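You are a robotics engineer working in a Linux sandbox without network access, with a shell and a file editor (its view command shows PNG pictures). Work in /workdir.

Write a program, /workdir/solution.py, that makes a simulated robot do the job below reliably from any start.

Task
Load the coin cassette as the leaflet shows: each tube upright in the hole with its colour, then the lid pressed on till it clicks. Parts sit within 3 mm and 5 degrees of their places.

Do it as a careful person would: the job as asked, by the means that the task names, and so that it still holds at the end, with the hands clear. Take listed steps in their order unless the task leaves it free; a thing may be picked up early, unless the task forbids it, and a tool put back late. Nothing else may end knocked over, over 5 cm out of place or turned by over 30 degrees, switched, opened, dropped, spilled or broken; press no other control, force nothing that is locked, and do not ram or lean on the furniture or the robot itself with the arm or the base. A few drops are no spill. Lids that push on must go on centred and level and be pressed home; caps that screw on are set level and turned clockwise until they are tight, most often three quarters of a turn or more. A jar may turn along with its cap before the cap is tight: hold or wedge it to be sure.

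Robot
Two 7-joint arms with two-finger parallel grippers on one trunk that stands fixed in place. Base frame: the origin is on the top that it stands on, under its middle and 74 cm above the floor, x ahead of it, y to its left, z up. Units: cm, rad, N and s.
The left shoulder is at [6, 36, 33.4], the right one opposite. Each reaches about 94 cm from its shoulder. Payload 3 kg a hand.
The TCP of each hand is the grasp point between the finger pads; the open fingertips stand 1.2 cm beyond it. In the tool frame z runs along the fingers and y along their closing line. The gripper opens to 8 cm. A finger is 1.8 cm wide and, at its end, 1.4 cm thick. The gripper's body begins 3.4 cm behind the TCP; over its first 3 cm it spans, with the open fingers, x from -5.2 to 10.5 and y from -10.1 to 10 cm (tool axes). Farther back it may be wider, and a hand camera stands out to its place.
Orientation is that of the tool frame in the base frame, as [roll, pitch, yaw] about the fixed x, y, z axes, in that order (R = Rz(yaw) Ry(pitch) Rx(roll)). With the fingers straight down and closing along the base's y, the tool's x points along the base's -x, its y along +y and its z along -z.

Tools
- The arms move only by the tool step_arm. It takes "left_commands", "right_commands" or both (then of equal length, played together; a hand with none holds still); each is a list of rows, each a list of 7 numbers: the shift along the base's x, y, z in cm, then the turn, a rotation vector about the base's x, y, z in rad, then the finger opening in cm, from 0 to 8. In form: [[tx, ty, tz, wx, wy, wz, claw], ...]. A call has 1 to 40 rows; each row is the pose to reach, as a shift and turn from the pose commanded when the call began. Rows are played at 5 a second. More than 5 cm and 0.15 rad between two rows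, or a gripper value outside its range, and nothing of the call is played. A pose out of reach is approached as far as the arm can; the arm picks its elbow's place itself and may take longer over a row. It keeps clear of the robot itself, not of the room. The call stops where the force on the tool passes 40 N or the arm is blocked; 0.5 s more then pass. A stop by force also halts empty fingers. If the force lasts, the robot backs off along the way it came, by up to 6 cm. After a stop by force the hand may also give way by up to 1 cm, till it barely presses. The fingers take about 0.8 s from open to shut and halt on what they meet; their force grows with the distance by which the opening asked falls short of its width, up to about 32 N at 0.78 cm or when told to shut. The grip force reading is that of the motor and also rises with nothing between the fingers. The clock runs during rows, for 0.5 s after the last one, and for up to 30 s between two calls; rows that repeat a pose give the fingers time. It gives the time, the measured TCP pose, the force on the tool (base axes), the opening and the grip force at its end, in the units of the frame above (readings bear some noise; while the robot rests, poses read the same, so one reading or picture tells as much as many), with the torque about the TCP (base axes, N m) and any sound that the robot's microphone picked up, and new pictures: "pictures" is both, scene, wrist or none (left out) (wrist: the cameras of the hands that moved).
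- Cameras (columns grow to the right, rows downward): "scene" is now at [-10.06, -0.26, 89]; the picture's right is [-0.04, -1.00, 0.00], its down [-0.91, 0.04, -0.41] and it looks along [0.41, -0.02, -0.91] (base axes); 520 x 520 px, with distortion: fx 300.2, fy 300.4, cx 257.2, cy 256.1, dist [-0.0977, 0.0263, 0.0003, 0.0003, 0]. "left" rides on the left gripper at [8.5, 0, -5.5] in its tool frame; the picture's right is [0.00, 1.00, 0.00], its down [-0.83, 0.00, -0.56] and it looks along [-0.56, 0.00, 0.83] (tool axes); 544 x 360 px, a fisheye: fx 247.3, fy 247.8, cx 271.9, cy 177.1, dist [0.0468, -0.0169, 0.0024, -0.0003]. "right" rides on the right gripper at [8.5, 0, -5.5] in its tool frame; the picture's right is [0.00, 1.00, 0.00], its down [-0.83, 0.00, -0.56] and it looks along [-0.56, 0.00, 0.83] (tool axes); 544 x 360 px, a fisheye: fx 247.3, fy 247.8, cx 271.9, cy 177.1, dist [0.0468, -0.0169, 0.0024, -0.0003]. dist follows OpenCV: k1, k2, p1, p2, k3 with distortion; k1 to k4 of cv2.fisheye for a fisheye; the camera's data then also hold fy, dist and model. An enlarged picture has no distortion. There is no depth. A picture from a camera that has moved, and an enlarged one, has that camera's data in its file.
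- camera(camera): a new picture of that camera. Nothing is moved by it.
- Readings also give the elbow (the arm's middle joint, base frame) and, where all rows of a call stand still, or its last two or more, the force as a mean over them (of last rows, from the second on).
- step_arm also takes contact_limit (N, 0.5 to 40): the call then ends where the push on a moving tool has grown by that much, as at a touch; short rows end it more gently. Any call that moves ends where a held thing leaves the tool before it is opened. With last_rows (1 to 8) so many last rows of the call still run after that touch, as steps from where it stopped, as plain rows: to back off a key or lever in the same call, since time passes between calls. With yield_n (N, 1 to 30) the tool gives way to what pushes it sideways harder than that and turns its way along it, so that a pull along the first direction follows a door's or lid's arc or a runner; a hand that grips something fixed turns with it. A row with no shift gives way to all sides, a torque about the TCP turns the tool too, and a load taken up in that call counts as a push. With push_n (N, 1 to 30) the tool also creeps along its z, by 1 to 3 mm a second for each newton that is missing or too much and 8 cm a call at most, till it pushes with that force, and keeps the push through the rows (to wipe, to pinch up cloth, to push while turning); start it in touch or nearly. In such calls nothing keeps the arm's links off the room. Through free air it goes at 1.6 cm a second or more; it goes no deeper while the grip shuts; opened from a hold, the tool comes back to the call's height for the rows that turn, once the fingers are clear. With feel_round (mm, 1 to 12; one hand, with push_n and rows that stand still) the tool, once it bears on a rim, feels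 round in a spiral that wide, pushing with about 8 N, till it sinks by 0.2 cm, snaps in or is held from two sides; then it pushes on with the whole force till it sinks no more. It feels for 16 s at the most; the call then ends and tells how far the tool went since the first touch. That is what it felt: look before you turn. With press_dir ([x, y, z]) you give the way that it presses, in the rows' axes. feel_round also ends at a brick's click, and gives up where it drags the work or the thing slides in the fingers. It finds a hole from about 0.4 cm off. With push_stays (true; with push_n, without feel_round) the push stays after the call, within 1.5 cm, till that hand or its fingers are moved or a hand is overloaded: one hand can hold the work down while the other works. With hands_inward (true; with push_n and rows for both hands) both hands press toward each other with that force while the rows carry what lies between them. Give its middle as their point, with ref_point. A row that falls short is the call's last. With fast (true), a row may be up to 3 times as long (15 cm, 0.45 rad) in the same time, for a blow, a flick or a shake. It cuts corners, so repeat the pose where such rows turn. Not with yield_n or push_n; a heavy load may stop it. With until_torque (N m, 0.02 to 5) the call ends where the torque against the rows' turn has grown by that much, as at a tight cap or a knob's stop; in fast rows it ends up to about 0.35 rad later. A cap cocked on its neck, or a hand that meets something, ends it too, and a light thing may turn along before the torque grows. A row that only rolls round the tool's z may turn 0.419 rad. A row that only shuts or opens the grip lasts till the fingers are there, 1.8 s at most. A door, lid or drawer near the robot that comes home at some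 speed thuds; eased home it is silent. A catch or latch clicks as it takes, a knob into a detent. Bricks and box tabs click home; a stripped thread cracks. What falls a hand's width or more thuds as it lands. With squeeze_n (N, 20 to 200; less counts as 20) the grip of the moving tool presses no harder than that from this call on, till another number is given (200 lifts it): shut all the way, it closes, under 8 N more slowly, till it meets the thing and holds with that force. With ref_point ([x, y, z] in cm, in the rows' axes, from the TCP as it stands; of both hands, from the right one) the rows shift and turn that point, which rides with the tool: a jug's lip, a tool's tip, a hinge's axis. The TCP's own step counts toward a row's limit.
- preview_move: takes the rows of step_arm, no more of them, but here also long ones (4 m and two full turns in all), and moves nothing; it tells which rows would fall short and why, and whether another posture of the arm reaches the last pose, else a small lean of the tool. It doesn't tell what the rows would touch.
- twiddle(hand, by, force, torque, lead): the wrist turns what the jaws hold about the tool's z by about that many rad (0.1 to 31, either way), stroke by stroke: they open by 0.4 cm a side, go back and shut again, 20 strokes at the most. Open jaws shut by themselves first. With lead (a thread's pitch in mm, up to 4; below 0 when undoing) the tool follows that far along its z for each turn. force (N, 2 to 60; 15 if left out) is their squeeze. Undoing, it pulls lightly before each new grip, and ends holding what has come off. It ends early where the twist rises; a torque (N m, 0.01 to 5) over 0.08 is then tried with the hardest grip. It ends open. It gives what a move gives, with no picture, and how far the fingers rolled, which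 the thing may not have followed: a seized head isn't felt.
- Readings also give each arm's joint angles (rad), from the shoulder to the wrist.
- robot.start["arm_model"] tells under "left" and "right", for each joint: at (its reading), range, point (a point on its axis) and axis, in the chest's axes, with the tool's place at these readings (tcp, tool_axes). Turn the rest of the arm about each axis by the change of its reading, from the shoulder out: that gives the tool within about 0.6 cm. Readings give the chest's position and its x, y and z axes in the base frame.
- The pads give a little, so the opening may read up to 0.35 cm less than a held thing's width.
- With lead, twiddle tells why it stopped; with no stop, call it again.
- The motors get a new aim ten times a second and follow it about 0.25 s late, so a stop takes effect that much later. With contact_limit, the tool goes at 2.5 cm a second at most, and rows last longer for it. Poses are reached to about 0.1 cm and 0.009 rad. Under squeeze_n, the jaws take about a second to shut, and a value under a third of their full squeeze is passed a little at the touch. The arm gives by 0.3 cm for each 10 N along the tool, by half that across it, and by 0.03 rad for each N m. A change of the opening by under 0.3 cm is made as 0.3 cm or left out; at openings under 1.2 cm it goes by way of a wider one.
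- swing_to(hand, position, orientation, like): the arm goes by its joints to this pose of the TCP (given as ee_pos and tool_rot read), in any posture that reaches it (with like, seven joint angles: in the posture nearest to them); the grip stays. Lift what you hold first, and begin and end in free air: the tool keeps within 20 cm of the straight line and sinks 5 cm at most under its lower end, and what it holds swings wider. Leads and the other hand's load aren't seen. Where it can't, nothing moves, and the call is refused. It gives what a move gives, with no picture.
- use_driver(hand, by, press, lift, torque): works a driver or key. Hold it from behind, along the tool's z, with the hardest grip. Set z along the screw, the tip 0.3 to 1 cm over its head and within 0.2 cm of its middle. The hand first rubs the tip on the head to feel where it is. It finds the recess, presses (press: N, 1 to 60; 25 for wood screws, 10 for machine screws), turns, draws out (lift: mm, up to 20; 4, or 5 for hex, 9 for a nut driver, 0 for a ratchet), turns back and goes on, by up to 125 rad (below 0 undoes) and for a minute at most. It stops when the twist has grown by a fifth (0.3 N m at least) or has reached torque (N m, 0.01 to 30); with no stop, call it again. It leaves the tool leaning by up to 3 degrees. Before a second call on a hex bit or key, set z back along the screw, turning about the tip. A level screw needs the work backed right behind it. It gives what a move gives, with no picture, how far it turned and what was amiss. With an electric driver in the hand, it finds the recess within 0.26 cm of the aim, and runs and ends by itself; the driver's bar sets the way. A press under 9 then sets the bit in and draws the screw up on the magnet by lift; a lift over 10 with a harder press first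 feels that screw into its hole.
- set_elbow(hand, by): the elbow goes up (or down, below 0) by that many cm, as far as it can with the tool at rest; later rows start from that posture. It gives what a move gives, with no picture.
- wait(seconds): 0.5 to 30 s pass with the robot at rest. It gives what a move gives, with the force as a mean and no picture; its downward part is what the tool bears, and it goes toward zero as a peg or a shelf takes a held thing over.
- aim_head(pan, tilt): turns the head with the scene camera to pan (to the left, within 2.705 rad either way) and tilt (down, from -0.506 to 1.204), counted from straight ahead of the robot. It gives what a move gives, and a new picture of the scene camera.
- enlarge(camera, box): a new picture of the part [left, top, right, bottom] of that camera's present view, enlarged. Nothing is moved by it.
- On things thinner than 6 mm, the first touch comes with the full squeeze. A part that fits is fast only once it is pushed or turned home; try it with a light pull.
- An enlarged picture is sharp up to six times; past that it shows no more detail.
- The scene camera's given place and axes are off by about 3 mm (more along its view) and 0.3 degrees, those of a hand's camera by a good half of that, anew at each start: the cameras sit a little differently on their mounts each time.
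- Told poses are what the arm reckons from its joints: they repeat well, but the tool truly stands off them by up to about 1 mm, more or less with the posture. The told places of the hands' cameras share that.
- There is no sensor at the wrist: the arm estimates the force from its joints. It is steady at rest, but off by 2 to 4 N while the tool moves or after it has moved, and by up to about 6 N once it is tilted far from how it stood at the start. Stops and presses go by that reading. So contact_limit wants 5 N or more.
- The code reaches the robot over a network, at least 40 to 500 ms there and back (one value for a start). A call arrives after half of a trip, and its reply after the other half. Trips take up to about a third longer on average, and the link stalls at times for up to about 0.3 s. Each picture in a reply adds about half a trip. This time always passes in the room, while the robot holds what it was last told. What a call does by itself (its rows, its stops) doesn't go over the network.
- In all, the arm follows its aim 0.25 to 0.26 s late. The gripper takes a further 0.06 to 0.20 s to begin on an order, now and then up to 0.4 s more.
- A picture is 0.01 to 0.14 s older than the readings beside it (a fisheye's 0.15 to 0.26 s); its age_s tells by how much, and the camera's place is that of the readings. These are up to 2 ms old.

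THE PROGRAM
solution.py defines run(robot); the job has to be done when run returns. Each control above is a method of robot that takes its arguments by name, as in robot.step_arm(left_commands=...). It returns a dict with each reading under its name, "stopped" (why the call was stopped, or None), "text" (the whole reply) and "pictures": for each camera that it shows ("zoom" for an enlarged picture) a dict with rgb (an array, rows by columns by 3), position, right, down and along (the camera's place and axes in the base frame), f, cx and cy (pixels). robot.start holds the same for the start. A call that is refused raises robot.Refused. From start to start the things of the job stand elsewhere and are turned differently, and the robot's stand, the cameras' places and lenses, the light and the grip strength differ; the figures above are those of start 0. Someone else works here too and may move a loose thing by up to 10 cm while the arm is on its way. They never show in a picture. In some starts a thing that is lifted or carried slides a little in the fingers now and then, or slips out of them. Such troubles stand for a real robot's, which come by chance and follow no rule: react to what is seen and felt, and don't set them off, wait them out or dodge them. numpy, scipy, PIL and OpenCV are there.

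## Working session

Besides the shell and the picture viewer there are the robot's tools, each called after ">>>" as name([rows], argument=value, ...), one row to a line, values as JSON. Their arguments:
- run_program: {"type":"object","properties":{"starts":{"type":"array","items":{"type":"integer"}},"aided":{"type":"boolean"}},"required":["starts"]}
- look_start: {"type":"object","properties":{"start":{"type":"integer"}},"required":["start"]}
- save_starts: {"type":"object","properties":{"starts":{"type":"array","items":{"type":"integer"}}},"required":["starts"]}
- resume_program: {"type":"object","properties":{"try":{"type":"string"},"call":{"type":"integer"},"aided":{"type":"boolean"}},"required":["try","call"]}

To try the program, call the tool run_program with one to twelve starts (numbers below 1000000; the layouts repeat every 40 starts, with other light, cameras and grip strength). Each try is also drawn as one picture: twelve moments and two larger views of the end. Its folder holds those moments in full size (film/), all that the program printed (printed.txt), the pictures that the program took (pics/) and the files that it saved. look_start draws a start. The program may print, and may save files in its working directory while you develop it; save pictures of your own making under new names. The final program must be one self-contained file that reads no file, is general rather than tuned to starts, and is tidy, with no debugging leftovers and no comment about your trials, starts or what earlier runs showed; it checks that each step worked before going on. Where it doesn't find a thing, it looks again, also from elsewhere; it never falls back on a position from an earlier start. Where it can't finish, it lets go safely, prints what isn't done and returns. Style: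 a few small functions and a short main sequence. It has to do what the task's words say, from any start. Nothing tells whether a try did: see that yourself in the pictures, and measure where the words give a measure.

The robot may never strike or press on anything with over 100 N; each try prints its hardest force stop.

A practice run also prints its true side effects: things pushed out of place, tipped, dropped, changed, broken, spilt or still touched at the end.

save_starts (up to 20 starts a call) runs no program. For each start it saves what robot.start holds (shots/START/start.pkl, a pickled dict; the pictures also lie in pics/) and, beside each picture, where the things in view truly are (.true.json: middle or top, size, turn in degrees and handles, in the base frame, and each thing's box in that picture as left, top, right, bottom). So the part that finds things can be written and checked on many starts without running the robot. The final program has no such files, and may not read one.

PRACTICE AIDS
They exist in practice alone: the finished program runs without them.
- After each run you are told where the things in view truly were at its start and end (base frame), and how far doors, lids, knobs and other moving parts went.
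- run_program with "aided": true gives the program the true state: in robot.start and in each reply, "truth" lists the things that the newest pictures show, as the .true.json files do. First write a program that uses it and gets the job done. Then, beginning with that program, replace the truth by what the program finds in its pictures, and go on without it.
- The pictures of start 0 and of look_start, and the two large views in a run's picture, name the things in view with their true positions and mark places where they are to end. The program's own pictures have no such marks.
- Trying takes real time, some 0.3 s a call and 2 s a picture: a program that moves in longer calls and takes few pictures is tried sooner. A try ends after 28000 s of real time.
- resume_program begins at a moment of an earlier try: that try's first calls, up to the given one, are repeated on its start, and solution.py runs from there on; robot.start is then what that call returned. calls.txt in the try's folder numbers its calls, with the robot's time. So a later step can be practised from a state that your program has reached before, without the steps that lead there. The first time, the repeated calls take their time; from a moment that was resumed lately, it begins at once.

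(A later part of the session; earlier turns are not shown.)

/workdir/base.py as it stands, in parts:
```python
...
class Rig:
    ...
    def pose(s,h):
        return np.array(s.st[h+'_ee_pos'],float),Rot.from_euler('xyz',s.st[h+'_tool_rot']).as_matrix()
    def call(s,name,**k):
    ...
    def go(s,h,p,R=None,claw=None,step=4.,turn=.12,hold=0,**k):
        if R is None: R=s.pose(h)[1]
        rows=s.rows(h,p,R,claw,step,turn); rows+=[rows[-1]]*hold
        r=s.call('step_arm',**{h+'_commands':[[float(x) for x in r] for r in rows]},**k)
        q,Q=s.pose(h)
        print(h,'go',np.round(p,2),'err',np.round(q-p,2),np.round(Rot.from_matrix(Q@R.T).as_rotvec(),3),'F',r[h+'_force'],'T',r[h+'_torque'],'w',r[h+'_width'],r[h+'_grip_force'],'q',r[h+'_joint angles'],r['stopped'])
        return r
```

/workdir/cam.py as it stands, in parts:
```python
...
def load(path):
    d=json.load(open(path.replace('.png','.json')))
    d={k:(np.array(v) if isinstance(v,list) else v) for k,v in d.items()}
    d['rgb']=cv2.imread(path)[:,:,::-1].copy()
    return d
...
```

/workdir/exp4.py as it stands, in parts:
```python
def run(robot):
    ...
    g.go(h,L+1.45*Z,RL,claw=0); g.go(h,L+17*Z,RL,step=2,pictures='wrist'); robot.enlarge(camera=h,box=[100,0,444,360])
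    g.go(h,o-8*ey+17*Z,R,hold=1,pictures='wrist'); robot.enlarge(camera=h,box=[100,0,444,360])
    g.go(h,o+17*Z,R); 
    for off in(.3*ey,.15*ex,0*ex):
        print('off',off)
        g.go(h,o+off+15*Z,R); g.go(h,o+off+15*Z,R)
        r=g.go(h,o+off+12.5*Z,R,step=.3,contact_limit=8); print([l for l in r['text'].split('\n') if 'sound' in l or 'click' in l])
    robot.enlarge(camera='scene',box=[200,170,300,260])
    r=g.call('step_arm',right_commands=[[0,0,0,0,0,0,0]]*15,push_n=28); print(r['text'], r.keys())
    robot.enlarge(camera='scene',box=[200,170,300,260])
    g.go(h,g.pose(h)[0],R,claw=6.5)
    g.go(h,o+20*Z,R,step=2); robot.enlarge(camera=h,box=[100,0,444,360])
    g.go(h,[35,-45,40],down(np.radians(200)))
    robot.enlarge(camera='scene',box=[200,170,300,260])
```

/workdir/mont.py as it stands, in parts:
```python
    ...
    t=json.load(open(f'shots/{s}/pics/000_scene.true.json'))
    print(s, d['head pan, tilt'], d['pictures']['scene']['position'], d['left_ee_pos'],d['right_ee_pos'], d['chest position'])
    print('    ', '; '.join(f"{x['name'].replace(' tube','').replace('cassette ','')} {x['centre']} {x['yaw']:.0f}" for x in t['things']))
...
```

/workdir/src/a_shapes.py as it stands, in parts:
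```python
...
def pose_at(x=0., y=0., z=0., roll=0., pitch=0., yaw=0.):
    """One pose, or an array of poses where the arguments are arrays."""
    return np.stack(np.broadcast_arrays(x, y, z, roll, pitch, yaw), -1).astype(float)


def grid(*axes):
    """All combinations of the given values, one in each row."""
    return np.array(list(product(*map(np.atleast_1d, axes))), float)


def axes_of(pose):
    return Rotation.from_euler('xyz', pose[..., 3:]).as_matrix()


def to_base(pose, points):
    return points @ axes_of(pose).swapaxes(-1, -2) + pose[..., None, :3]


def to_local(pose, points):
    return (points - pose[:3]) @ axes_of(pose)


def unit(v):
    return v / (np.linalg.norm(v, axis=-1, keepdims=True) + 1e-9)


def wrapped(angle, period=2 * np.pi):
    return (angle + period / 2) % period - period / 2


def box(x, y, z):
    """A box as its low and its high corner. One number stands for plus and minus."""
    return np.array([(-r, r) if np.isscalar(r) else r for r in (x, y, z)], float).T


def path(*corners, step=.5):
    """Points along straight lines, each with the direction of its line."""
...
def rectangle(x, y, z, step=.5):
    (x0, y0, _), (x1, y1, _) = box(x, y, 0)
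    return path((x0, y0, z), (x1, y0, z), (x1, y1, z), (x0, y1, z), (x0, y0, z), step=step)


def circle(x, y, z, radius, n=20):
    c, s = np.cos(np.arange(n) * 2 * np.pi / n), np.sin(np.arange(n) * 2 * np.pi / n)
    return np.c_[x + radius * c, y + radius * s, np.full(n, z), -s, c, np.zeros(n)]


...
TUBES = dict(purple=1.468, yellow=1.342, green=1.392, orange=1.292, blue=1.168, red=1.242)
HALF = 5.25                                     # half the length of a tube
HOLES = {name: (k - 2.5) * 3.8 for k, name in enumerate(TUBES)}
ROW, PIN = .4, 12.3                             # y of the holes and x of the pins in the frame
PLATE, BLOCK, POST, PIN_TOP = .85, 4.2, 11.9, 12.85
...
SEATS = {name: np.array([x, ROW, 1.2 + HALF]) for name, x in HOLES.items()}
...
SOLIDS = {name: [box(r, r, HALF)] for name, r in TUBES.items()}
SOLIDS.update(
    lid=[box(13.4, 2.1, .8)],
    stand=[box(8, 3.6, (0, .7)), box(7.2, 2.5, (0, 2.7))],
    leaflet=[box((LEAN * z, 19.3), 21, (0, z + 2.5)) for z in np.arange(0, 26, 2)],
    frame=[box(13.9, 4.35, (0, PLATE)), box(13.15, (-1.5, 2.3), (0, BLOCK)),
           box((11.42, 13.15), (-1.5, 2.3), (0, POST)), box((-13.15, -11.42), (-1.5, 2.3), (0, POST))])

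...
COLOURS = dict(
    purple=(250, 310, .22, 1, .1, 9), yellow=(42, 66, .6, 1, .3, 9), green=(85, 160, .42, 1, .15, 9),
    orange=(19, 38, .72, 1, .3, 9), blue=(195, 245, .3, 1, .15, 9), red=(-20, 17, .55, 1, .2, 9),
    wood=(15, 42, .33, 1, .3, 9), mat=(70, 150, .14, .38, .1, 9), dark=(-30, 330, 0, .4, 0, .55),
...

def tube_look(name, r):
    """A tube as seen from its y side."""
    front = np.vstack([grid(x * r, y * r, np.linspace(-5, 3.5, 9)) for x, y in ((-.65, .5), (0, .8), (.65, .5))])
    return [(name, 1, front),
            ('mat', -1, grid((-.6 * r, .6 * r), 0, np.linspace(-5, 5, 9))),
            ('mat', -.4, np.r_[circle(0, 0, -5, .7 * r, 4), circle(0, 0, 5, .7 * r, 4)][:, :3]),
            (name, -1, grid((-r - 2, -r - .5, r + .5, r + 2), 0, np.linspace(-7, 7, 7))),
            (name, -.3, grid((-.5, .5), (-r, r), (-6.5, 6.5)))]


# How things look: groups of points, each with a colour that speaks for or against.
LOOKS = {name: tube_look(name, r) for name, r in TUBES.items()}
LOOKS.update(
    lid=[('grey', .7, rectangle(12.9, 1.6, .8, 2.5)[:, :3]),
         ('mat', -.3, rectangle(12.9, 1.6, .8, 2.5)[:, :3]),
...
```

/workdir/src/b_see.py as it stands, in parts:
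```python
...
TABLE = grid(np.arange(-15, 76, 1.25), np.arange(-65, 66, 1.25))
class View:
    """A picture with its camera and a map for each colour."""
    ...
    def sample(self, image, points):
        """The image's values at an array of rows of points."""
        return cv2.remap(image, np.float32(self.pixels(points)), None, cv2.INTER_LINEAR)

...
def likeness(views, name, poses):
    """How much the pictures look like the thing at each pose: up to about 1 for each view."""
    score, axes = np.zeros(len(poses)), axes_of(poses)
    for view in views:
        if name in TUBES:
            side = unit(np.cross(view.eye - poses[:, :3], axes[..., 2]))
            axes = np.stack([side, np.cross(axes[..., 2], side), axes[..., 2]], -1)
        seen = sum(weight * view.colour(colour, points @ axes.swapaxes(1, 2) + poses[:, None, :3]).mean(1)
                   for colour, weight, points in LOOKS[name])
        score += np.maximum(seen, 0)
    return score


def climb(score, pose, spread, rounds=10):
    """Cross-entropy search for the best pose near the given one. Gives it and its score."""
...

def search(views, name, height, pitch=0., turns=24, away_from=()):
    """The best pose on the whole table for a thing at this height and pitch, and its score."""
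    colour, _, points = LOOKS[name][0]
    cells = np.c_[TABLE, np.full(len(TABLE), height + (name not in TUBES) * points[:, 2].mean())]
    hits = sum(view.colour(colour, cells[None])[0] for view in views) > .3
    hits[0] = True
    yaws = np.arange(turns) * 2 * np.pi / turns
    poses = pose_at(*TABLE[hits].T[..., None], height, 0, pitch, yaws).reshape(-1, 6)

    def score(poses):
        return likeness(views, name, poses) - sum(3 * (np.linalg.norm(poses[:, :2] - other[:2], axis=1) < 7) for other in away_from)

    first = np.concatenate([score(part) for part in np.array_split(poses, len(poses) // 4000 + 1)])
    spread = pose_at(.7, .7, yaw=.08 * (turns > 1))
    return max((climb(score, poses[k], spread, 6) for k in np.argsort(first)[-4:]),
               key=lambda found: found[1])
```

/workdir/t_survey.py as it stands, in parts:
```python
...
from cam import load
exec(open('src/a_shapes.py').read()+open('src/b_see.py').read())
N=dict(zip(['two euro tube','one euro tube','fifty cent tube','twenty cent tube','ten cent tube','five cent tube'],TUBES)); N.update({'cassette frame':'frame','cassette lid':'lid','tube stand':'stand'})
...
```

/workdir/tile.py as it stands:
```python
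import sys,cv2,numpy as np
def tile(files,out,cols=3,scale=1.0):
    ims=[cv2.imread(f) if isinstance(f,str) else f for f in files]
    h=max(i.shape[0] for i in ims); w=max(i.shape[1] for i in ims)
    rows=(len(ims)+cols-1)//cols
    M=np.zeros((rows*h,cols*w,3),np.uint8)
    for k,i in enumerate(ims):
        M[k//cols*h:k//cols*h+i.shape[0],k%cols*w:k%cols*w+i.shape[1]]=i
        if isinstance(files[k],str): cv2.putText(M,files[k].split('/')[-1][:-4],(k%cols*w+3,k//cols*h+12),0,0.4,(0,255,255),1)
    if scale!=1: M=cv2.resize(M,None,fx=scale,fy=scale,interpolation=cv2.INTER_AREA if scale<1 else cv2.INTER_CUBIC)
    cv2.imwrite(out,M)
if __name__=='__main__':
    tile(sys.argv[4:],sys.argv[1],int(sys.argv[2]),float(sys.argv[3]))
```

View /workdir/v/a.png

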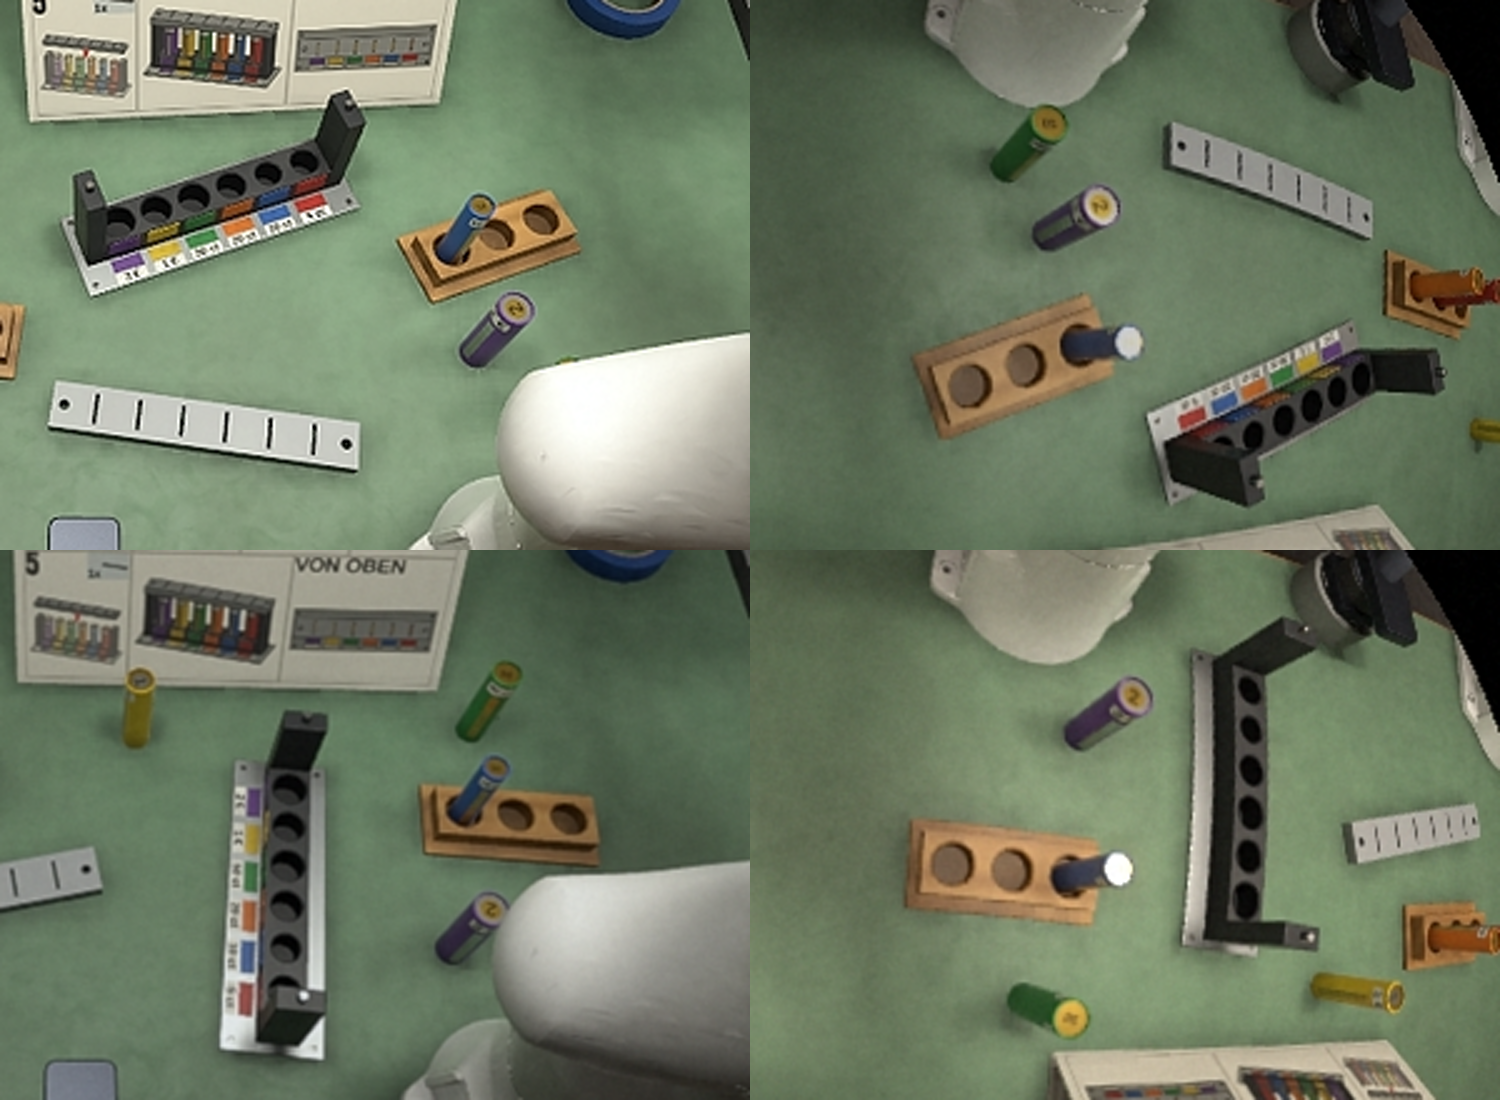

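```bash
cd /workdir && cat > src/c_arm.py <<'E'


# ---------------------------------------------------------------- an arm


class Retry(Exception):
    """A step did not work, so the table has to be looked at anew."""


def between(corners, length, turn):
    """Poses from one corner to the next, at most this far apart, without the first corner."""
    parts = []
    for a, b in zip(corners, corners[1:]):
        n = int(max(np.linalg.norm((b - a)[:3]) / length, np.linalg.norm((b - a)[3:]) / turn)) + 1
        parts.append(np.linspace(a, b, n + 1)[1:])
    return np.vstack(parts)


class Arm:
    """One arm: its readings, the pose it was told (aim) and a model of its joints."""

    def __init__(self, robot, side):
        self.robot, self.side = robot, side
        self.sign = 1 if side == 'left' else -1
        self.model = {key: np.array(value) for key, value in robot.start['arm_model'][side].items()}
        self.chest = np.array(robot.start['chest position'])
        self.shoulder = self.chest + self.model['point'][0]
        self.rest = self.unwound(pose_at(40, 55 * self.sign, 40, 0, -.65, np.pi))
        self.opening, self.clicked = 8., False
        self.aim = np.full(6, np.pi)
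        self.read(robot.start)
        self.pose = self.aim = self.unwound(self.pose)

    def read(self, reply):
        self.pose = np.r_[reply[self.side + '_ee_pos'], reply[self.side + '_tool_rot']]
        self.pose[3] = wrapped(self.pose[3] - np.pi)
        self.pose[5] = self.aim[5] + wrapped(self.pose[5] - self.aim[5])
        self.width = reply[self.side + '_width']
        self.angles = np.array(reply[self.side + '_joint angles'])
        self.clicked |= any(word in str(reply.get('heard')) for word in ('snap', 'click'))
        return reply

    def bearing(self, poses):
        return np.arctan2(poses[..., 1] - self.shoulder[1], poses[..., 0] - self.shoulder[0])

    def unwound(self, poses):
        """The same poses, with the yaw counted from the middle of the last joint's range."""
        middle = self.bearing(poses) + np.pi + self.sign * self.model['range'][6].mean()
        return poses + pose_at(yaw=middle + wrapped(poses[..., 5] - middle) - poses[..., 5])

    def forward(self, angles):
        """TCP, hand axes, and a point and the axis of each joint, for rows of joint angles."""
        turn, shift, points, axes = np.eye(3)[None], np.tile(self.chest, (len(angles), 1)), [], []
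        for point, axis, change in zip(self.model['point'], self.model['axis'], (angles - self.model['at']).T):
            points.append(shift + turn @ point)
            axes.append(np.broadcast_to(turn @ axis, shift.shape))
            turn = turn @ Rotation.from_rotvec(np.outer(change, axis)).as_matrix()
            shift = points[-1] - turn @ point
        hand = turn @ (self.model['tool_axes'].T * (1, -1, -1))
        return shift + turn @ self.model['tcp'], hand, np.stack(points, 1), np.stack(axes, 1)

    def solve(self, poses):
        """Joint angles with the elbow up, their least distance from a limit, and the joints' places."""
        angles = np.tile([0, 0, 0, 2., 0, 1.2, 0], (len(poses), 1))
        angles[:, 0] = -self.sign * self.bearing(poses)
        angles[:, 6] = self.sign * (poses[:, 5] - self.bearing(poses) - np.pi)
        wanted, free = axes_of(poses), [0, 1, 3, 4, 5, 6]
        for _ in range(14):
            tcp, hand, points, axes = self.forward(angles)
            miss = np.c_[(poses[:, :3] - tcp) / 30, Rotation.from_matrix(wanted @ hand.swapaxes(1, 2)).as_rotvec()]
            effect = np.concatenate([np.cross(axes, tcp[:, None] - points) / 30, axes], 2)[:, free]
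            step = np.linalg.solve(effect @ effect.swapaxes(1, 2) + .003 * np.eye(6), effect @ miss[..., None])[..., 0]
            angles[:, free] += step / np.maximum(1, 2 * abs(step).max(1, keepdims=True))
        low, high = self.model['range'].T
        room = np.minimum(angles - low, high - angles).min(1)
        return angles, np.where(abs(miss).max(1) < .01, room, -1), points

    def rows(self, poses):
        turns = Rotation.from_matrix(axes_of(poses) @ axes_of(self.aim).T).as_rotvec()
        for last, turn in zip(turns, turns[1:]):
            if np.linalg.norm(turn - last) > np.pi:
                turn -= 2 * np.pi * unit(turn)
        rows = np.c_[poses[:, :3] - self.aim[:3], turns, np.full(len(poses), self.opening)]
        return {self.side + '_commands': rows.tolist()}

    def can_follow(self, corners):
        """Whether the robot itself expects to reach these poses in turn."""
        try:
            return 'every row is in reach' in self.robot.preview_move(
                **self.rows(between([self.aim, *corners], 100, .8)))['text']
        except self.robot.Refused:
            return False

    def play(self, poses, **options):
        """Go through the poses and tell whether the hand got to the last."""
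        for part in np.array_split(poses, (len(poses) - 1) // 32 + 1):
            stopped = self.read(self.robot.step_arm(**self.rows(part), **options))['stopped']
            off = abs(self.pose - part[-1])
            on_aim = not stopped and off[:3].max() < .25 and off[3:].max() < .025
            self.aim = part[-1] if on_aim else self.pose
            if stopped or off[:3].max() > 1 or off[3:].max() > .08:
                return False
        return True

    def move(self, *corners):
        """Go from corner to corner through free air, easing in and out."""
        for corner in corners:
            steps = between([self.aim, corner], 4, .085)
            if abs(corner - self.aim).max() < 1e-3:
                continue
            share = np.r_[.25, .5 + np.arange(len(steps)) + .25, len(steps), len(steps)].clip(0, len(steps)) / len(steps)
            if not self.play(self.aim + np.outer(share, corner - self.aim)):
                raise Retry(f'the {self.side} hand did not get where it was sent')

    def feel_to(self, pose, limit=8, step=.5):
        """Go to the pose slowly and tell whether nothing was in the way."""
        return self.play(between([self.aim, pose], step, .03), contact_limit=limit)

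    def set_fingers(self, opening):
        self.opening = opening
        self.play(np.tile(self.aim, (3, 1)))

    def straighten(self):
        """Bring the joints back to their usual posture, with the hand where it is."""
        usual = self.solve(self.aim[None])[0][0]
        if abs(self.angles - usual).max() > .25:
            turn = (self.aim[3:] + (np.pi, 0, 0)).tolist()
            self.read(self.robot.swing_to(hand=self.side, position=self.aim[:3].tolist(),
                                          orientation=wrapped(np.array(turn)).tolist(), like=usual.tolist()))
E
cat > t_ik.py <<'E'
import pickle,time
exec(open('src/a_shapes.py').read()+open('src/c_arm.py').read())
class R: pass
for s in (0,5):
    r=R(); r.start=pickle.load(open(f'shots/{s}/start.pkl','rb'))
    for side in('left','right'):
        a=Arm(r,side); q,room,_=a.solve(np.array([a.pose,a.rest])); print(a.pose.round(2),a.angles,'\n',q.round(2),room.round(2))
P=a.unwound(grid(np.arange(10,60,5),np.arange(-40,30,10),10,0,(-.7,0,.87),np.arange(0,6.28,.52)))
t=time.time(); q,room,_=a.solve(P); print(len(P),time.time()-t,(room>.1).mean(),(room==-1).mean())
t=time.time(); a.solve(P[:40]); print(time.time()-t)
E
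python t_ik.py
```

```text
[48.23 41.86 35.26 -0.    0.    3.14] [-0.119 -0.384 -0.017  2.419 -0.007  1.105 -0.133] 
 [[-0.14 -0.38  0.    2.42 -0.    1.11 -0.14]
 [-0.38 -0.13  0.    2.03 -0.23  1.86 -0.37]] [0.62 1.01]
[ 69.43 -35.99  24.09  -0.     0.     3.14] [ 0.012  0.349 -0.012  1.84   0.005  0.953 -0.003] 
 [[ 0.    0.35  0.    1.84  0.    0.95  0.  ]
 [-0.38 -0.13  0.    2.03 -0.23  1.86 -0.37]] [1.2  1.01]
[49.88 25.42 31.94  0.    0.    3.14] [ 0.155 -0.274  0.079  2.403  0.024  1.011  0.218] 
 [[ 0.24 -0.27  0.    2.4   0.    1.01  0.24]
 [-0.38 -0.13  0.    2.03 -0.23  1.85 -0.37]] [0.63 1.01]
[ 46.81 -12.68  33.41  -0.     0.     3.14] [ 1.164 -0.284 -0.611  2.318 -0.185  1.066  0.663] 
 [[ 0.52 -0.23  0.    2.32  0.    1.05  0.52]
 [-0.38 -0.13  0.    2.03 -0.23  1.85 -0.37]] [0.71 1.01]
2730 0.18143463134765625 0.5893772893772894 0.041025641025641026
0.006238222122192383
```

```bash
cd /workdir && python - <<'E'
s=open('src/a_shapes.py').read()
s=s.replace('''def box(x, y, z):''','''def grip_of(hands, things):
    """How things sit in hands: their place in the hand's axes and the difference in angles."""
    offset = (things - hands)[..., None, :3] @ axes_of(hands)
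    return np.concatenate([offset[..., 0, :], (things - hands)[..., 3:]], -1)


def thing_in(hands, grip):
    return np.concatenate([to_base(hands, grip[None, :3])[..., 0, :], hands[..., 3:] + grip[3:]], -1)


def hand_for(things, grips):
    hands = things - grips
    hands[..., :3] = things[..., :3] - (axes_of(hands) @ grips[..., :3, None])[..., 0]
    return hands


def box(x, y, z):''')
s=s.replace('''SOLIDS.update(
''','''SOLIDS.update(
    table=[box(300, 300, (-50, 0))],
    wall=[box((0, 50), 300, 300)],
    robot=[box((-3, 5), 3.5, (0, 100)), box((-9, 13), (29, 43), (0, 40)), box((-9, 13), (-43, -29), (0, 40))],
    tape=[box(5.5, 5.5, (0, 2.5))],
''')
s+='''
# The edges by which the frame and the lid are measured.
EDGES = dict(
    lid=np.vstack([rectangle(13.4, 2.1, .8)] + [circle(x, 0, .8, .44, 12) for x in (-PIN, PIN)]
                  + [rectangle((x - .16, x + .16), 1.38, .8, .3) for x in HOLES.values()]),
    frame=np.vstack(
        [rectangle(13.9, 4.35, PLATE, .7), rectangle(11.42, (-1.52, 2.32), BLOCK, .7)]
        + [rectangle((x - 1.5, x + 1.5), (-3, -1.7), PLATE) for x in HOLES.values()]
        + [circle(x, ROW, BLOCK - .15, TUBES[name] + .05) for name, x in HOLES.items()]
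        + [rectangle(sorted((11.42 * side, 13.15 * side)), (-1.5, 2.3), POST, .4) for side in (-1, 1)]
        + [path((x, y, BLOCK), (x, y, POST), step=.8) for x, y in grid((-13.15, -11.42, 11.42, 13.15), (-1.5, 2.3))]))


def edges(name, eye):
    """Points on a thing's edges with their directions, for an eye given in its own axes."""
    if name not in TUBES:
        return EDGES[name]
    r = TUBES[name]
    angles = np.arctan2(eye[1], eye[0]) + np.array([-1, 1]) * np.arccos(min(1, r / np.hypot(*eye[:2])))
    sides = [path((x, y, .2 - HALF), (x, y, HALF - .2), step=.3) for x, y in r * np.c_[np.cos(angles), np.sin(angles)]]
    return np.vstack(sides + [circle(0, 0, z, r - .02, 40) for z in (.05 - HALF, HALF - .05)])


def hull(name):
    """Points all round a tube or the lid."""
    if name in TUBES:
        return np.vstack([circle(0, 0, z, TUBES[name], 6)[:, :3] for z in np.linspace(-HALF, HALF, 6)])
    return np.vstack([rectangle(13.4, 2.1, z, 1.5)[:, :3] for z in (-.8, .8)])


def width_of(name):
    return 2 * TUBES.get(name, 2.1)


def hand_points(opening):
    """Points all round the fingers, the body, the camera and the wrist of a hand."""
    pads = np.array([-1, 1])[:, None] * (opening / 2 + np.array([0, 1.4, 2.7]))
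    return np.vstack(
        [grid((-.9, .9), pads[:, :2].ravel(), (-1.2, .4)), grid((-1, 1), pads[:, 2], 2),
         grid(np.linspace(-3.2, 3.2, 5), np.linspace(-10.1, 10.1, 13), 3.4),
         grid(np.r_[-5.2, 5:11.5:1.8], np.linspace(-2.6, 2.6, 4), 3.8), grid((-5.2, 11.5), (-2.6, 0, 2.6), (6.4, 9.5)),
         rectangle(3.2, 10.1, 6.4, 2)[:, :3], rectangle(3.2, 10.1, 9.3, 3)[:, :3]]
        + [circle(0, 0, z, 6.5, 10)[:, :3] for z in (13, 18, 23, 28)])


def gap(things, points, pad=0.):
    """Distance from each point to the nearest of the things, which are widened by pad."""
    flat, nearest = points.reshape(-1, 3), np.full(points.shape[:-1], 20.).ravel()
    for name, pose in things.items():
        solids = np.array(SOLIDS[name.split()[0]]) + np.array([[-pad, -pad, 0], [pad, pad, 0]])
        local = to_local(pose, flat)
        if name in TUBES or name == 'tape':
            local = np.c_[np.hypot(local[:, 0], local[:, 1]), np.zeros(len(local)), local[:, 2]]
        near = np.flatnonzero(((local > solids[:, 0].min(0) - 9) & (local < solids[:, 1].max(0) + 9)).all(1))
        for low, high in solids:
            out = np.maximum(low - local[near], local[near] - high)
            nearest[near] = np.minimum(nearest[near], np.linalg.norm(out.clip(0), axis=1) + out.max(1).clip(max=0))
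    return nearest.reshape(points.shape[:-1])


def without(things, *names):
    return {name: pose for name, pose in things.items() if name not in names}


def seat_of(name, frame):
    return np.r_[to_base(frame, SEATS[name][None])[0], frame[3:]]
'''
open('src/a_shapes.py','w').write(s)

s=open('src/b_see.py').read()
a=s.index('def search')
s=s[:a]+'''def search(views, name, height, pitch=0., turns=24, taken=None):
    """The best pose on the table for a thing at this height and pitch, and its score."""
    def score(poses):
        return likeness(views, name, poses) - 3 * (gap(taken or {}, poses[:, :3] + (0, 0, .1)) < 0)

    colour, _, points = LOOKS[name][0]
    cells = np.c_[TABLE, np.full(len(TABLE), height + points[:, 2].mean())]
    hits = sum(view.colour(colour, cells[None])[0] for view in views)
    seeds = TABLE[hits >= min(.3, np.sort(hits)[-4])][:5000]
    poses = pose_at(*seeds.T[..., None], height, 0, pitch, np.arange(turns) * 2 * np.pi / turns).reshape(-1, 6)
    first = np.concatenate([score(part) for part in np.array_split(poses, len(poses) // 4000 + 1)])
    spread = pose_at(.7, .7, yaw=.08 * (turns > 1))
    return max((climb(score, poses[k], spread, 6) for k in np.argsort(first)[-4:]), key=lambda found: found[1])


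def fit_edges(view, name, pose, spread, blur, others):
    """The nearby pose at which the thing's edges lie on the picture's, and the share that do."""
    lines = edges(name, to_local(pose, view.eye))
    points = to_base(pose, lines[:, :3])
    pixels = view.pixels(points)
    sight = points[:, None] + unit(view.eye - points)[:, None] * np.arange(.3, 14, .35)[:, None]
    image = cv2.GaussianBlur(np.sqrt(np.float32(view.picture['rgb'])), (0, 0), blur)
    shown = (gap({**others, name: pose}, sight).min(1) > -.08) & (abs(pixels / image.shape[1::-1] - .5) < .48).all(1)
    if shown.sum() < 30:
        return pose, 0
    along = unit(view.pixels(to_base(pose, lines[:, :3] + .05 * lines[:, 3:])) - pixels)[shown]
    slopes = [cv2.Sobel(image, -1, *order) for order in ((1, 0), (0, 1))]
    steepest = cv2.dilate(np.sqrt((slopes[0] ** 2 + slopes[1] ** 2).sum(2)), np.ones((int(6 * blur),) * 2))
    slopes = [slope / (cv2.GaussianBlur(steepest, (0, 0), blur)[..., None] + .6 / blur) for slope in slopes]

    def score(poses):
        right, down = (view.sample(slope, to_base(poses, lines[shown, :3])) for slope in slopes)
        across = np.linalg.norm(right * along[:, 1:] - down * along[:, :1], axis=2)
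        return across.mean(1) - .005 * (((poses - pose) / (spread + 1e-9)) ** 2).sum(1)

    return climb(score, pose, spread, 16)


def measure(view, name, guess, doubt, slack=np.zeros(6), others=None):
    """A thing's pose in a close picture: by colour within doubt, then by edges, also within slack."""
    pose, _ = climb(lambda poses: likeness([view], name, poses), guess, doubt)
    pose, _ = fit_edges(view, name, pose, doubt / 2, 4, others or {})
    pose, quality = fit_edges(view, name, pose, doubt / 8 + slack, 1.3, others or {})
    if quality < .2:
        raise Retry(f'{name}: not where it was expected')
    return pose


def enlarged(robot, camera, lens, points):
    """A view, enlarged to hold these points of the lens's view."""
    size = np.array(lens.picture['rgb'].shape[1::-1])
    pixels = lens.pixels(points).clip(0, size)
    half = np.clip(np.ptp(pixels, axis=0).max() / 2 + 12, 45, size.min() / 2)
    middle = np.clip((pixels.min(0) + pixels.max(0)) / 2, half, size - half)
    return View(robot.enlarge(camera=camera, box=np.r_[middle - half, middle + half].tolist())['pictures']['zoom'])
'''
open('src/b_see.py','w').write(s)

s=open('src/c_arm.py').read()
s=s.replace("pose_at(40, 55 * self.sign, 40, 0, -.65, np.pi)","pose_at(34, 55 * self.sign, 41, 0, -.6, np.pi)")
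s=s.replace("        self.pose = self.aim = self.unwound(self.pose)\n","        self.pose = self.aim = self.lens_pose = self.unwound(self.pose)\n        self.lens = View(robot.start['pictures'][side])\n")
s+='''
    def look_at(self, points):
        """An enlarged view of these points through the hand camera."""
        return enlarged(self.robot, self.side, self.lens, to_base(self.lens_pose, to_local(self.pose, points)))
'''
open('src/c_arm.py','w').write(s)
E
cat > src/x_collect.py <<'E'

def run(robot):
    import json
    arms=[Arm(robot,s) for s in('left','right')]
    for a in arms:
        up=a.aim.copy(); up[2]=max(up[2],41); a.move(up,a.rest); a.straighten(); print(a.angles)
    r=robot.aim_head(pan=0,tilt=1.1); head=View(r['pictures']['scene'])
    for s in(1,-1): enlarged(robot,'scene',head,grid((-5,62),(-8*s,58*s),0))
    for a in arms: a.look_at(grid((0,55),(55*a.sign,-10*a.sign),0))
    T=r['truth']+robot.start['truth']+[t for a in arms for t in robot.camera(camera=a.side)['truth']]
    json.dump(list({(t['name'],tuple(t['centre'])):t for t in T}.values()),open('truth.json','w'))
E
cat src/a_shapes.py src/b_see.py src/c_arm.py src/x_collect.py > solution.py
```

```text
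(no output)
```

>>> run_program(starts=[5,7], aided=true)

```text
start 5: the program ran to its end; ended at 18 s after 13 calls; force stops 0; side effects: none; picture: runs/010_start5/film.png
truly, at the start (base frame, cm): cassette frame middle [25.2, -14.5, 6.4], turned 68.0 degrees; two euro tube middle [1.1, -16.0, 5.3], turned -53.0 degrees; one euro tube middle [28.1, 17.2, 5.3], turned 91.0 degrees; fifty cent tube middle [33.0, -33.3, 5.3], turned 180.0 degrees; twenty cent tube middle [10.8, 6.9, 6.0], turned -71.0 degrees; ten cent tube middle [22.4, -34.2, 6.0], turned -99.0 degrees; five cent tube middle [11.6, 11.7, 6.0], turned -82.0 degrees; cassette lid middle [10.3, -13.0, 0.8], turned -82.0 degrees; leaflet middle [47.5, -19.4, 13.3], turned -88.0 degrees
truly, at the end (base frame, cm): cassette frame middle [25.2, -14.5, 6.4], turned 68.0 degrees; two euro tube middle [1.1, -16.0, 5.3], turned -53.0 degrees; one euro tube middle [28.1, 17.2, 5.3], turned 91.0 degrees; fifty cent tube middle [33.0, -33.3, 5.3], turned 180.0 degrees; twenty cent tube middle [10.8, 6.9, 6.0], turned -71.0 degrees; ten cent tube middle [22.4, -34.2, 6.0], turned -99.0 degrees; five cent tube middle [11.6, 11.7, 6.0], turned -82.0 degrees; cassette lid middle [10.3, -13.0, 0.8], turned -82.0 degrees; masking tape middle [50.8, -63.0, 1.3], turned -90.0 degrees; tube stand middle [22.4, -39.0, 1.4], turned -90.0 degrees
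[-0.428 -0.337 -0.005  2.206 -0.25   1.82  -0.426]
[-0.422 -0.335 -0.012  2.203 -0.248  1.826 -0.426]

start 7: the program ran to its end; ended at 15 s after 12 calls; force stops 0; side effects: none; picture: runs/010_start7/film.png
truly, at the start (base frame, cm): cassette frame middle [23.9, -17.6, 6.4], turned 174.0 degrees; two euro tube middle [19.4, -32.9, 5.3], turned 74.0 degrees; one euro tube middle [41.1, -5.3, 5.3], turned -164.0 degrees; fifty cent tube middle [41.9, -38.3, 5.3], turned -111.0 degrees; twenty cent tube middle [35.8, 12.1, 6.0], turned -58.0 degrees; ten cent tube middle [31.9, -35.3, 6.0], turned -104.0 degrees; five cent tube middle [35.5, 16.8, 6.0], turned -69.0 degrees; cassette lid middle [24.0, 11.6, 0.8], turned 101.0 degrees; leaflet middle [56.3, -14.8, 13.3], turned -91.0 degrees; tube stand middle [35.5, 16.8, 1.4], turned -86.0 degrees; tube stand middle [31.5, -40.1, 1.4], turned -95.0 degrees
truly, at the end (base frame, cm): cassette frame middle [23.9, -17.6, 6.4], turned 174.0 degrees; two euro tube middle [19.4, -32.9, 5.3], turned 74.0 degrees; one euro tube middle [41.1, -5.3, 5.3], turned -164.0 degrees; fifty cent tube middle [41.9, -38.3, 5.3], turned -111.0 degrees; twenty cent tube middle [35.8, 12.1, 6.0], turned -58.0 degrees; ten cent tube middle [31.9, -35.3, 6.0], turned -104.0 degrees; five cent tube middle [35.5, 16.8, 6.0], turned -69.0 degrees; cassette lid middle [24.0, 11.6, 0.8], turned 101.0 degrees; tube stand middle [31.5, -40.1, 1.4], turned -95.0 degrees
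[-0.431 -0.339 -0.003  2.206 -0.248  1.822 -0.424]
[-0.187 -0.347 -0.216  2.203 -0.29   1.84  -0.363]
```

```bash
cd /workdir && ls runs/010_start5/pics | grep png | tr '\n' ' '; python tile.py v/a.png 4 0.75 runs/010_start5/pics/*zoom.png runs/010_start7/pics/*zoom.png
```

```text
000_left.png 000_right.png 000_scene.png 009_scene.png 010_zoom.png 011_zoom.png 012_zoom.png 013_zoom.png 014_left.png 015_right.png 
```

View /workdir/v/a.png

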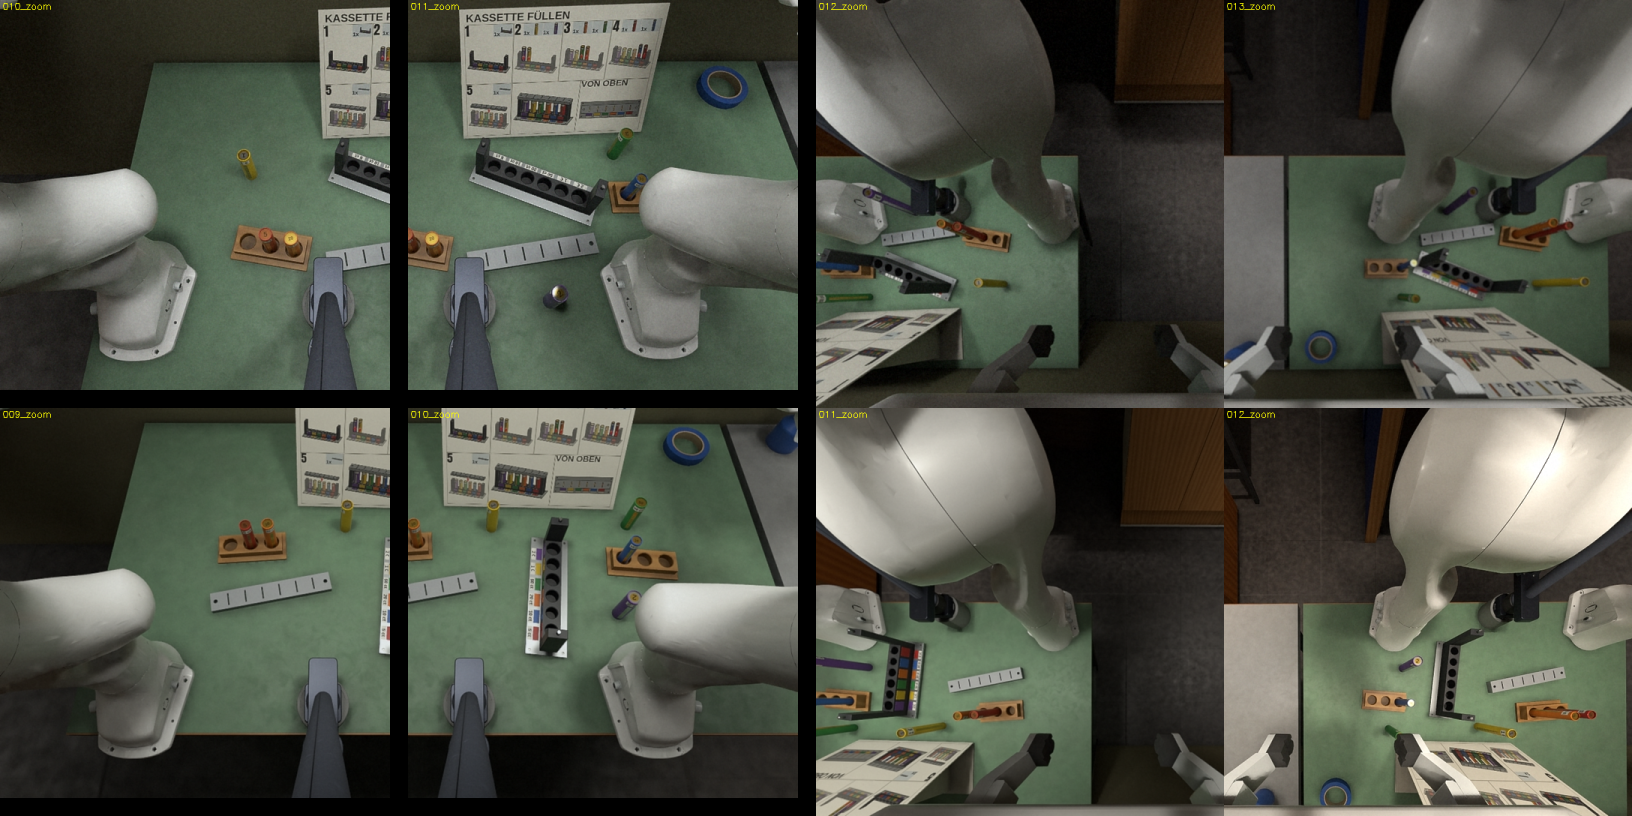

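```bash
cd /workdir
python - <<'E'
s=open('src/a_shapes.py').read()
a=s.index('def tube_look'); b=s.index('# How things look')
s=s[:a]+'''def tube_look(name, r):
    """A tube as seen from its y side. Its window and its label hide some of the colour."""
    def bands(angles, zs, radius):
        return np.array([[(radius * np.sin(a), radius * np.cos(a), z) for a in angles] for z in zs])

    return [(name, .7, bands((-1, -.5, 0, .5, 1), np.linspace(-5, 3.5, 8), .85 * r)),
            (name, .3, bands((-1, -.5, 0, .5, 1), np.linspace(-5, 5, 8), .85 * r).reshape(-1, 3)),
            ('mat', -.5, grid((-.7 * r, .7 * r), 0, np.linspace(-5, 5, 9))),
            ('mat', -.4, np.r_[circle(0, 0, -5, .7 * r, 6), circle(0, 0, 5, .7 * r, 6)][:, :3]),
            (name, -1, grid((-r - 2, -r - .5, r + .5, r + 2), 0, np.linspace(-7, 7, 7))),
            (name, -.3, grid((-.5, .5), (-r, r), (-6.5, 6.5)))]


'''+s[b:]
s=s.replace("purple=(250, 310, .22, 1, .1, 9)","purple=(250, 320, .16, 1, .1, 9)").replace("blue=(195, 245, .3, 1, .15, 9)","blue=(195, 245, .22, 1, .15, 9)")
s=s.replace("# How things look: groups of points, each with a colour that speaks for or against.","# How things look: groups of points, each with a colour that speaks for or against.\n# Where a group comes in bands, the best point of each band counts.")
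open('src/a_shapes.py','w').write(s)
s=open('src/b_see.py').read()
s=s.replace('''        seen = sum(weight * view.colour(colour, points @ axes.swapaxes(1, 2) + poses[:, None, :3]).mean(1)
                   for colour, weight, points in LOOKS[name])
        score += np.maximum(seen, 0)
''','''        seen = 0
        for colour, weight, points in LOOKS[name]:
            found = view.colour(colour, points.reshape(-1, 3) @ axes.swapaxes(1, 2) + poses[:, None, :3])
            seen += weight * found.reshape(len(poses), len(points), -1).max(2).mean(1)
        score += np.maximum(seen, 0)
''').replace("height + points[:, 2].mean()","height + points[..., 2].mean()")
open('src/b_see.py','w').write(s)
E
cat > t_survey.py <<'E'
import glob,json,time,sys
from cam import load
exec(open('src/a_shapes.py').read()+open('src/b_see.py').read())
N=dict(zip(['two euro tube','one euro tube','fifty cent tube','twenty cent tube','ten cent tube','five cent tube'],TUBES)); N.update({'cassette frame':'frame','cassette lid':'lid','tube stand':'stand'})
for d in sorted(glob.glob('runs/009_start*')):
    T=json.load(open(d+'/truth.json')); t0=time.time()
    V=[View(load(f'{d}/pics/{f}.png')) for f in('009_zoom','007_left','008_right')]
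    s=d[14:]+' '
    def err(name,p):
        t=[t for t in T if N.get(t['name'])==name][0]
        return f"{np.hypot(*(t['centre'][:2]-p[:2])):.1f}"+('L' if t['tilt'] else '')
    K={n:search(V,n,0,turns=t)[0] for n,t in(('frame',36),('tape',1),('leaflet',24))}
    for n,r in TUBES.items():
        p,v=search(V,n,HALF+.35,turns=1,taken=K); q,w=search(V,n,r,np.pi/2,taken=K)
        b=p if v>w else q
        SOLIDS['x']=[box(7,7,20)]; K2={**K,'x':b*[1,1,0,0,0,0]}
        o=max(search(V,n,HALF+.35,turns=1,taken=K2)[1],search(V,n,r,np.pi/2,taken=K2)[1])
        s+=f"{n[0]} {v:.2f}|{w:.2f}|{o:.2f}({err(n,b)}) "
    print(s,flush=True)
E
python t_survey.py
```

```text
0 p 1.39|0.52|0.52(0.7) y 1.84|0.76|0.66(0.4) g 0.95|0.62|0.39(0.1) o 1.72|1.44|1.04(0.2) b 1.30|0.81|0.81(0.5) r 1.13|0.71|0.53(0.6) 
13 p 0.66|1.91|0.66(0.4L) y 1.75|0.73|0.62(0.4) g 1.60|0.63|0.46(0.2) o 1.56|1.30|0.79(1.0) b 1.40|0.74|0.71(0.6) r 1.30|0.72|0.45(1.0) 
14 p 0.63|1.96|0.63(0.7L) y 1.14|0.75|0.46(0.6) g 1.08|0.65|0.60(0.3) o 0.81|0.69|0.61(1.1) b 1.38|0.96|1.00(0.5) r 0.79|0.52|0.44(0.4) 
15 p 1.32|0.48|0.16(0.5) y 1.95|0.77|0.67(0.4) g 0.99|0.67|-2.01(0.4) o 1.78|1.14|0.77(0.8) b 1.25|0.79|0.79(0.3) r 1.74|0.84|0.82(0.2) 
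23 p 0.69|0.54|0.62(32.9) y 1.64|0.58|0.45(0.2) g 0.69|0.35|0.24(0.5) o 1.22|1.12|0.88(0.5) b 1.28|0.88|0.97(0.2) r 1.41|0.90|0.58(0.5) 
24 p 1.28|0.55|0.61(0.3) y 0.37|2.10|0.38(0.3L) g 1.73|0.67|0.65(0.2) o 1.86|1.48|1.13(0.4) b 1.34|0.76|0.76(0.7) r 0.72|0.82|0.45(5.6) 
25 p 1.59|0.57|0.57(0.4) y 1.50|0.64|0.44(0.5) g 0.24|1.29|0.24(0.6L) o 1.78|1.12|0.72(1.1) b 1.24|0.72|0.83(0.5) r 1.60|0.87|0.72(0.4) 
27 p 1.48|0.44|0.59(0.3) y 1.71|0.59|0.39(0.4) g 0.64|0.00|0.00(0.4) o 1.73|1.17|0.66(0.5) b 1.02|0.72|1.00(35.2) r 1.70|0.86|0.73(0.5) 
29 p 1.65|0.71|0.66(0.0) y 1.72|0.74|0.64(0.4) g 0.97|0.53|0.23(0.3) o 1.33|1.29|1.25(0.3) b 0.92|0.80|0.84(0.9) r 1.06|0.85|0.75(0.4) 
4 p 1.87|0.73|0.69(0.5) y 0.41|2.05|0.41(0.1L) g 1.26|0.45|0.11(0.3) o 1.90|1.22|0.72(0.3) b 1.21|0.82|0.82(0.2) r 1.64|0.84|0.69(0.3) 
5 p 1.15|0.77|0.55(0.4) y 2.07|0.87|0.71(0.3) g 1.03|0.44|0.17(0.4) o 1.55|0.94|0.64(0.7) b 1.18|0.69|0.78(0.5) r 1.28|0.78|0.74(0.3) 
7 p 0.74|0.40|0.59(0.3) y 1.56|0.73|0.45(0.5) g 0.77|0.23|0.23(0.9) o 1.31|1.31|1.11(0.3) b 0.89|0.86|0.86(0.6) r 0.90|0.81|0.59(0.2) 
```

```bash
cd /workdir && python - <<'E'
s=open('src/b_see.py').read()
s=s.replace("        seen = 0\n","").replace("            seen += weight","            score += weight").replace("        score += np.maximum(seen, 0)\n","")
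open('src/b_see.py','w').write(s)
s=open('t_survey.py').read()
s=s.replace("o=max(search(V,n,HALF+.35,turns=1,taken=K2)[1],search(V,n,r,np.pi/2,taken=K2)[1])","op,o=max(search(V,n,HALF+.35,turns=1,taken=K2),search(V,n,r,np.pi/2,taken=K2),key=lambda a:a[1])").replace('''{o:.2f}({err(n,b)}) "''','''{o:.2f}({err(n,b)}) "+(str(op[:3].round()) if o>.55 else '')''').replace("s=d[14:]+' '","s=d[14:]+' '").replace("    for n,r in TUBES","    s+=str(K['frame'][:2].round())\n    for n,r in TUBES")
open('t_survey.py','w').write(s)
E
python t_survey.py
```

```text
0 [40. -1.]p 1.39|0.15|0.19(0.7) y 1.84|0.02|0.11(0.4) g 0.94|0.46|0.27(0.3) o 1.72|1.44|1.04(0.2) [43. 31.  1.]b 1.30|0.81|0.81(0.5) [39. -6.  1.]r 1.13|0.70|0.34(0.6) 
13 [41. -2.]p 0.59|1.91|0.59(0.4L) [39.  8.  6.]y 1.75|0.21|0.21(0.4) g 1.60|0.55|0.21(0.2) o 1.56|1.30|0.78(1.0) [39. 31.  1.]b 1.40|0.70|0.71(0.6) [38. -8.  1.]r 1.30|0.72|0.36(1.0) 
14 [37. 10.]p 0.60|1.96|0.60(0.7L) [35. 19.  6.]y 1.14|0.17|0.30(0.6) g 0.89|0.05|0.05(0.3) o 0.80|0.61|0.59(1.0) [ 38. -19.   1.]b 1.38|0.96|1.00(0.5) [ 67. -61.   6.]r 0.79|0.50|0.31(0.4) 
15 [ 39. -11.]p 1.31|-0.05|-0.05(0.5) y 1.95|-0.10|0.11(0.4) g 1.00|0.07|-2.00(0.4) o 1.78|1.14|0.26(0.8) b 1.25|0.79|0.79(0.3) [ 70. -60.   1.]r 1.74|0.75|-0.15(0.2) 
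23 [ 39. -12.]p 0.55|0.09|0.09(0.6) y 1.64|0.05|0.15(0.2) g 0.69|0.26|0.05(0.5) o 1.23|1.12|0.93(0.5) [24. 16.  1.]b 1.28|0.88|0.88(0.2) [ 70. -61.   1.]r 1.41|0.87|0.34(0.5) 
24 [37. -7.]p 1.28|0.26|0.26(0.3) y 0.01|2.10|0.13(0.3L) g 1.73|0.15|0.15(0.2) o 1.86|1.48|1.13(0.4) [22. 10.  1.]b 1.33|0.76|0.76(0.7) [ 70. -61.   1.]r 0.57|0.64|0.40(2.5) 
25 [39. -7.]p 1.59|0.06|-0.03(0.4) y 1.50|0.14|0.14(0.5) g 0.01|1.29|-0.14(0.6L) o 1.78|1.12|0.61(1.1) [22. 13.  1.]b 1.24|0.72|0.72(0.5) [ 38. -14.   1.]r 1.60|0.82|0.38(0.4) 
27 [ 30. -14.]p 1.48|0.31|0.18(0.3) y 1.71|0.03|0.08(0.4) g 0.62|-0.08|-0.24(0.5) o 1.73|1.17|0.40(0.5) b 1.02|0.72|1.00(35.2) [ 33. -40.   6.]r 1.70|0.86|-0.05(0.5) 
29 [ 34. -15.]p 1.65|0.34|0.04(0.0) y 1.72|0.68|0.13(0.3) g 0.97|0.06|0.06(0.3) o 1.33|1.29|1.25(0.3) [37. 13.  1.]b 0.92|0.80|0.80(0.9) [ 66. -66.   1.]r 1.05|0.83|0.36(0.2) 
4 [32. -9.]p 1.87|0.15|0.22(0.5) y 0.04|2.05|0.43(0.1L) g 1.26|0.00|0.00(0.3) o 1.90|1.22|0.71(0.3) [43. 24.  1.]b 1.21|0.82|0.82(0.2) [ 71. -61.   1.]r 1.64|0.85|-0.00(0.3) 
5 [ 25. -14.]p 1.08|0.24|0.24(0.3) y 2.07|0.38|0.38(0.3) g 1.03|0.31|-0.02(0.4) o 1.55|0.94|0.56(0.7) [11. 14.  1.]b 1.18|0.63|0.78(0.5) [ 47. -65.   6.]r 1.28|0.76|0.33(0.3) 
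7 [ 24. -17.]p 0.70|-0.01|-0.01(0.3) y 1.56|0.26|-0.02(0.5) g 0.77|0.04|0.04(0.9) o 1.31|1.31|1.11(0.3) [35. 19.  1.]b 0.89|0.86|0.86(0.6) [ 70. -61.   1.]r 0.90|0.76|-0.18(0.2) 
```

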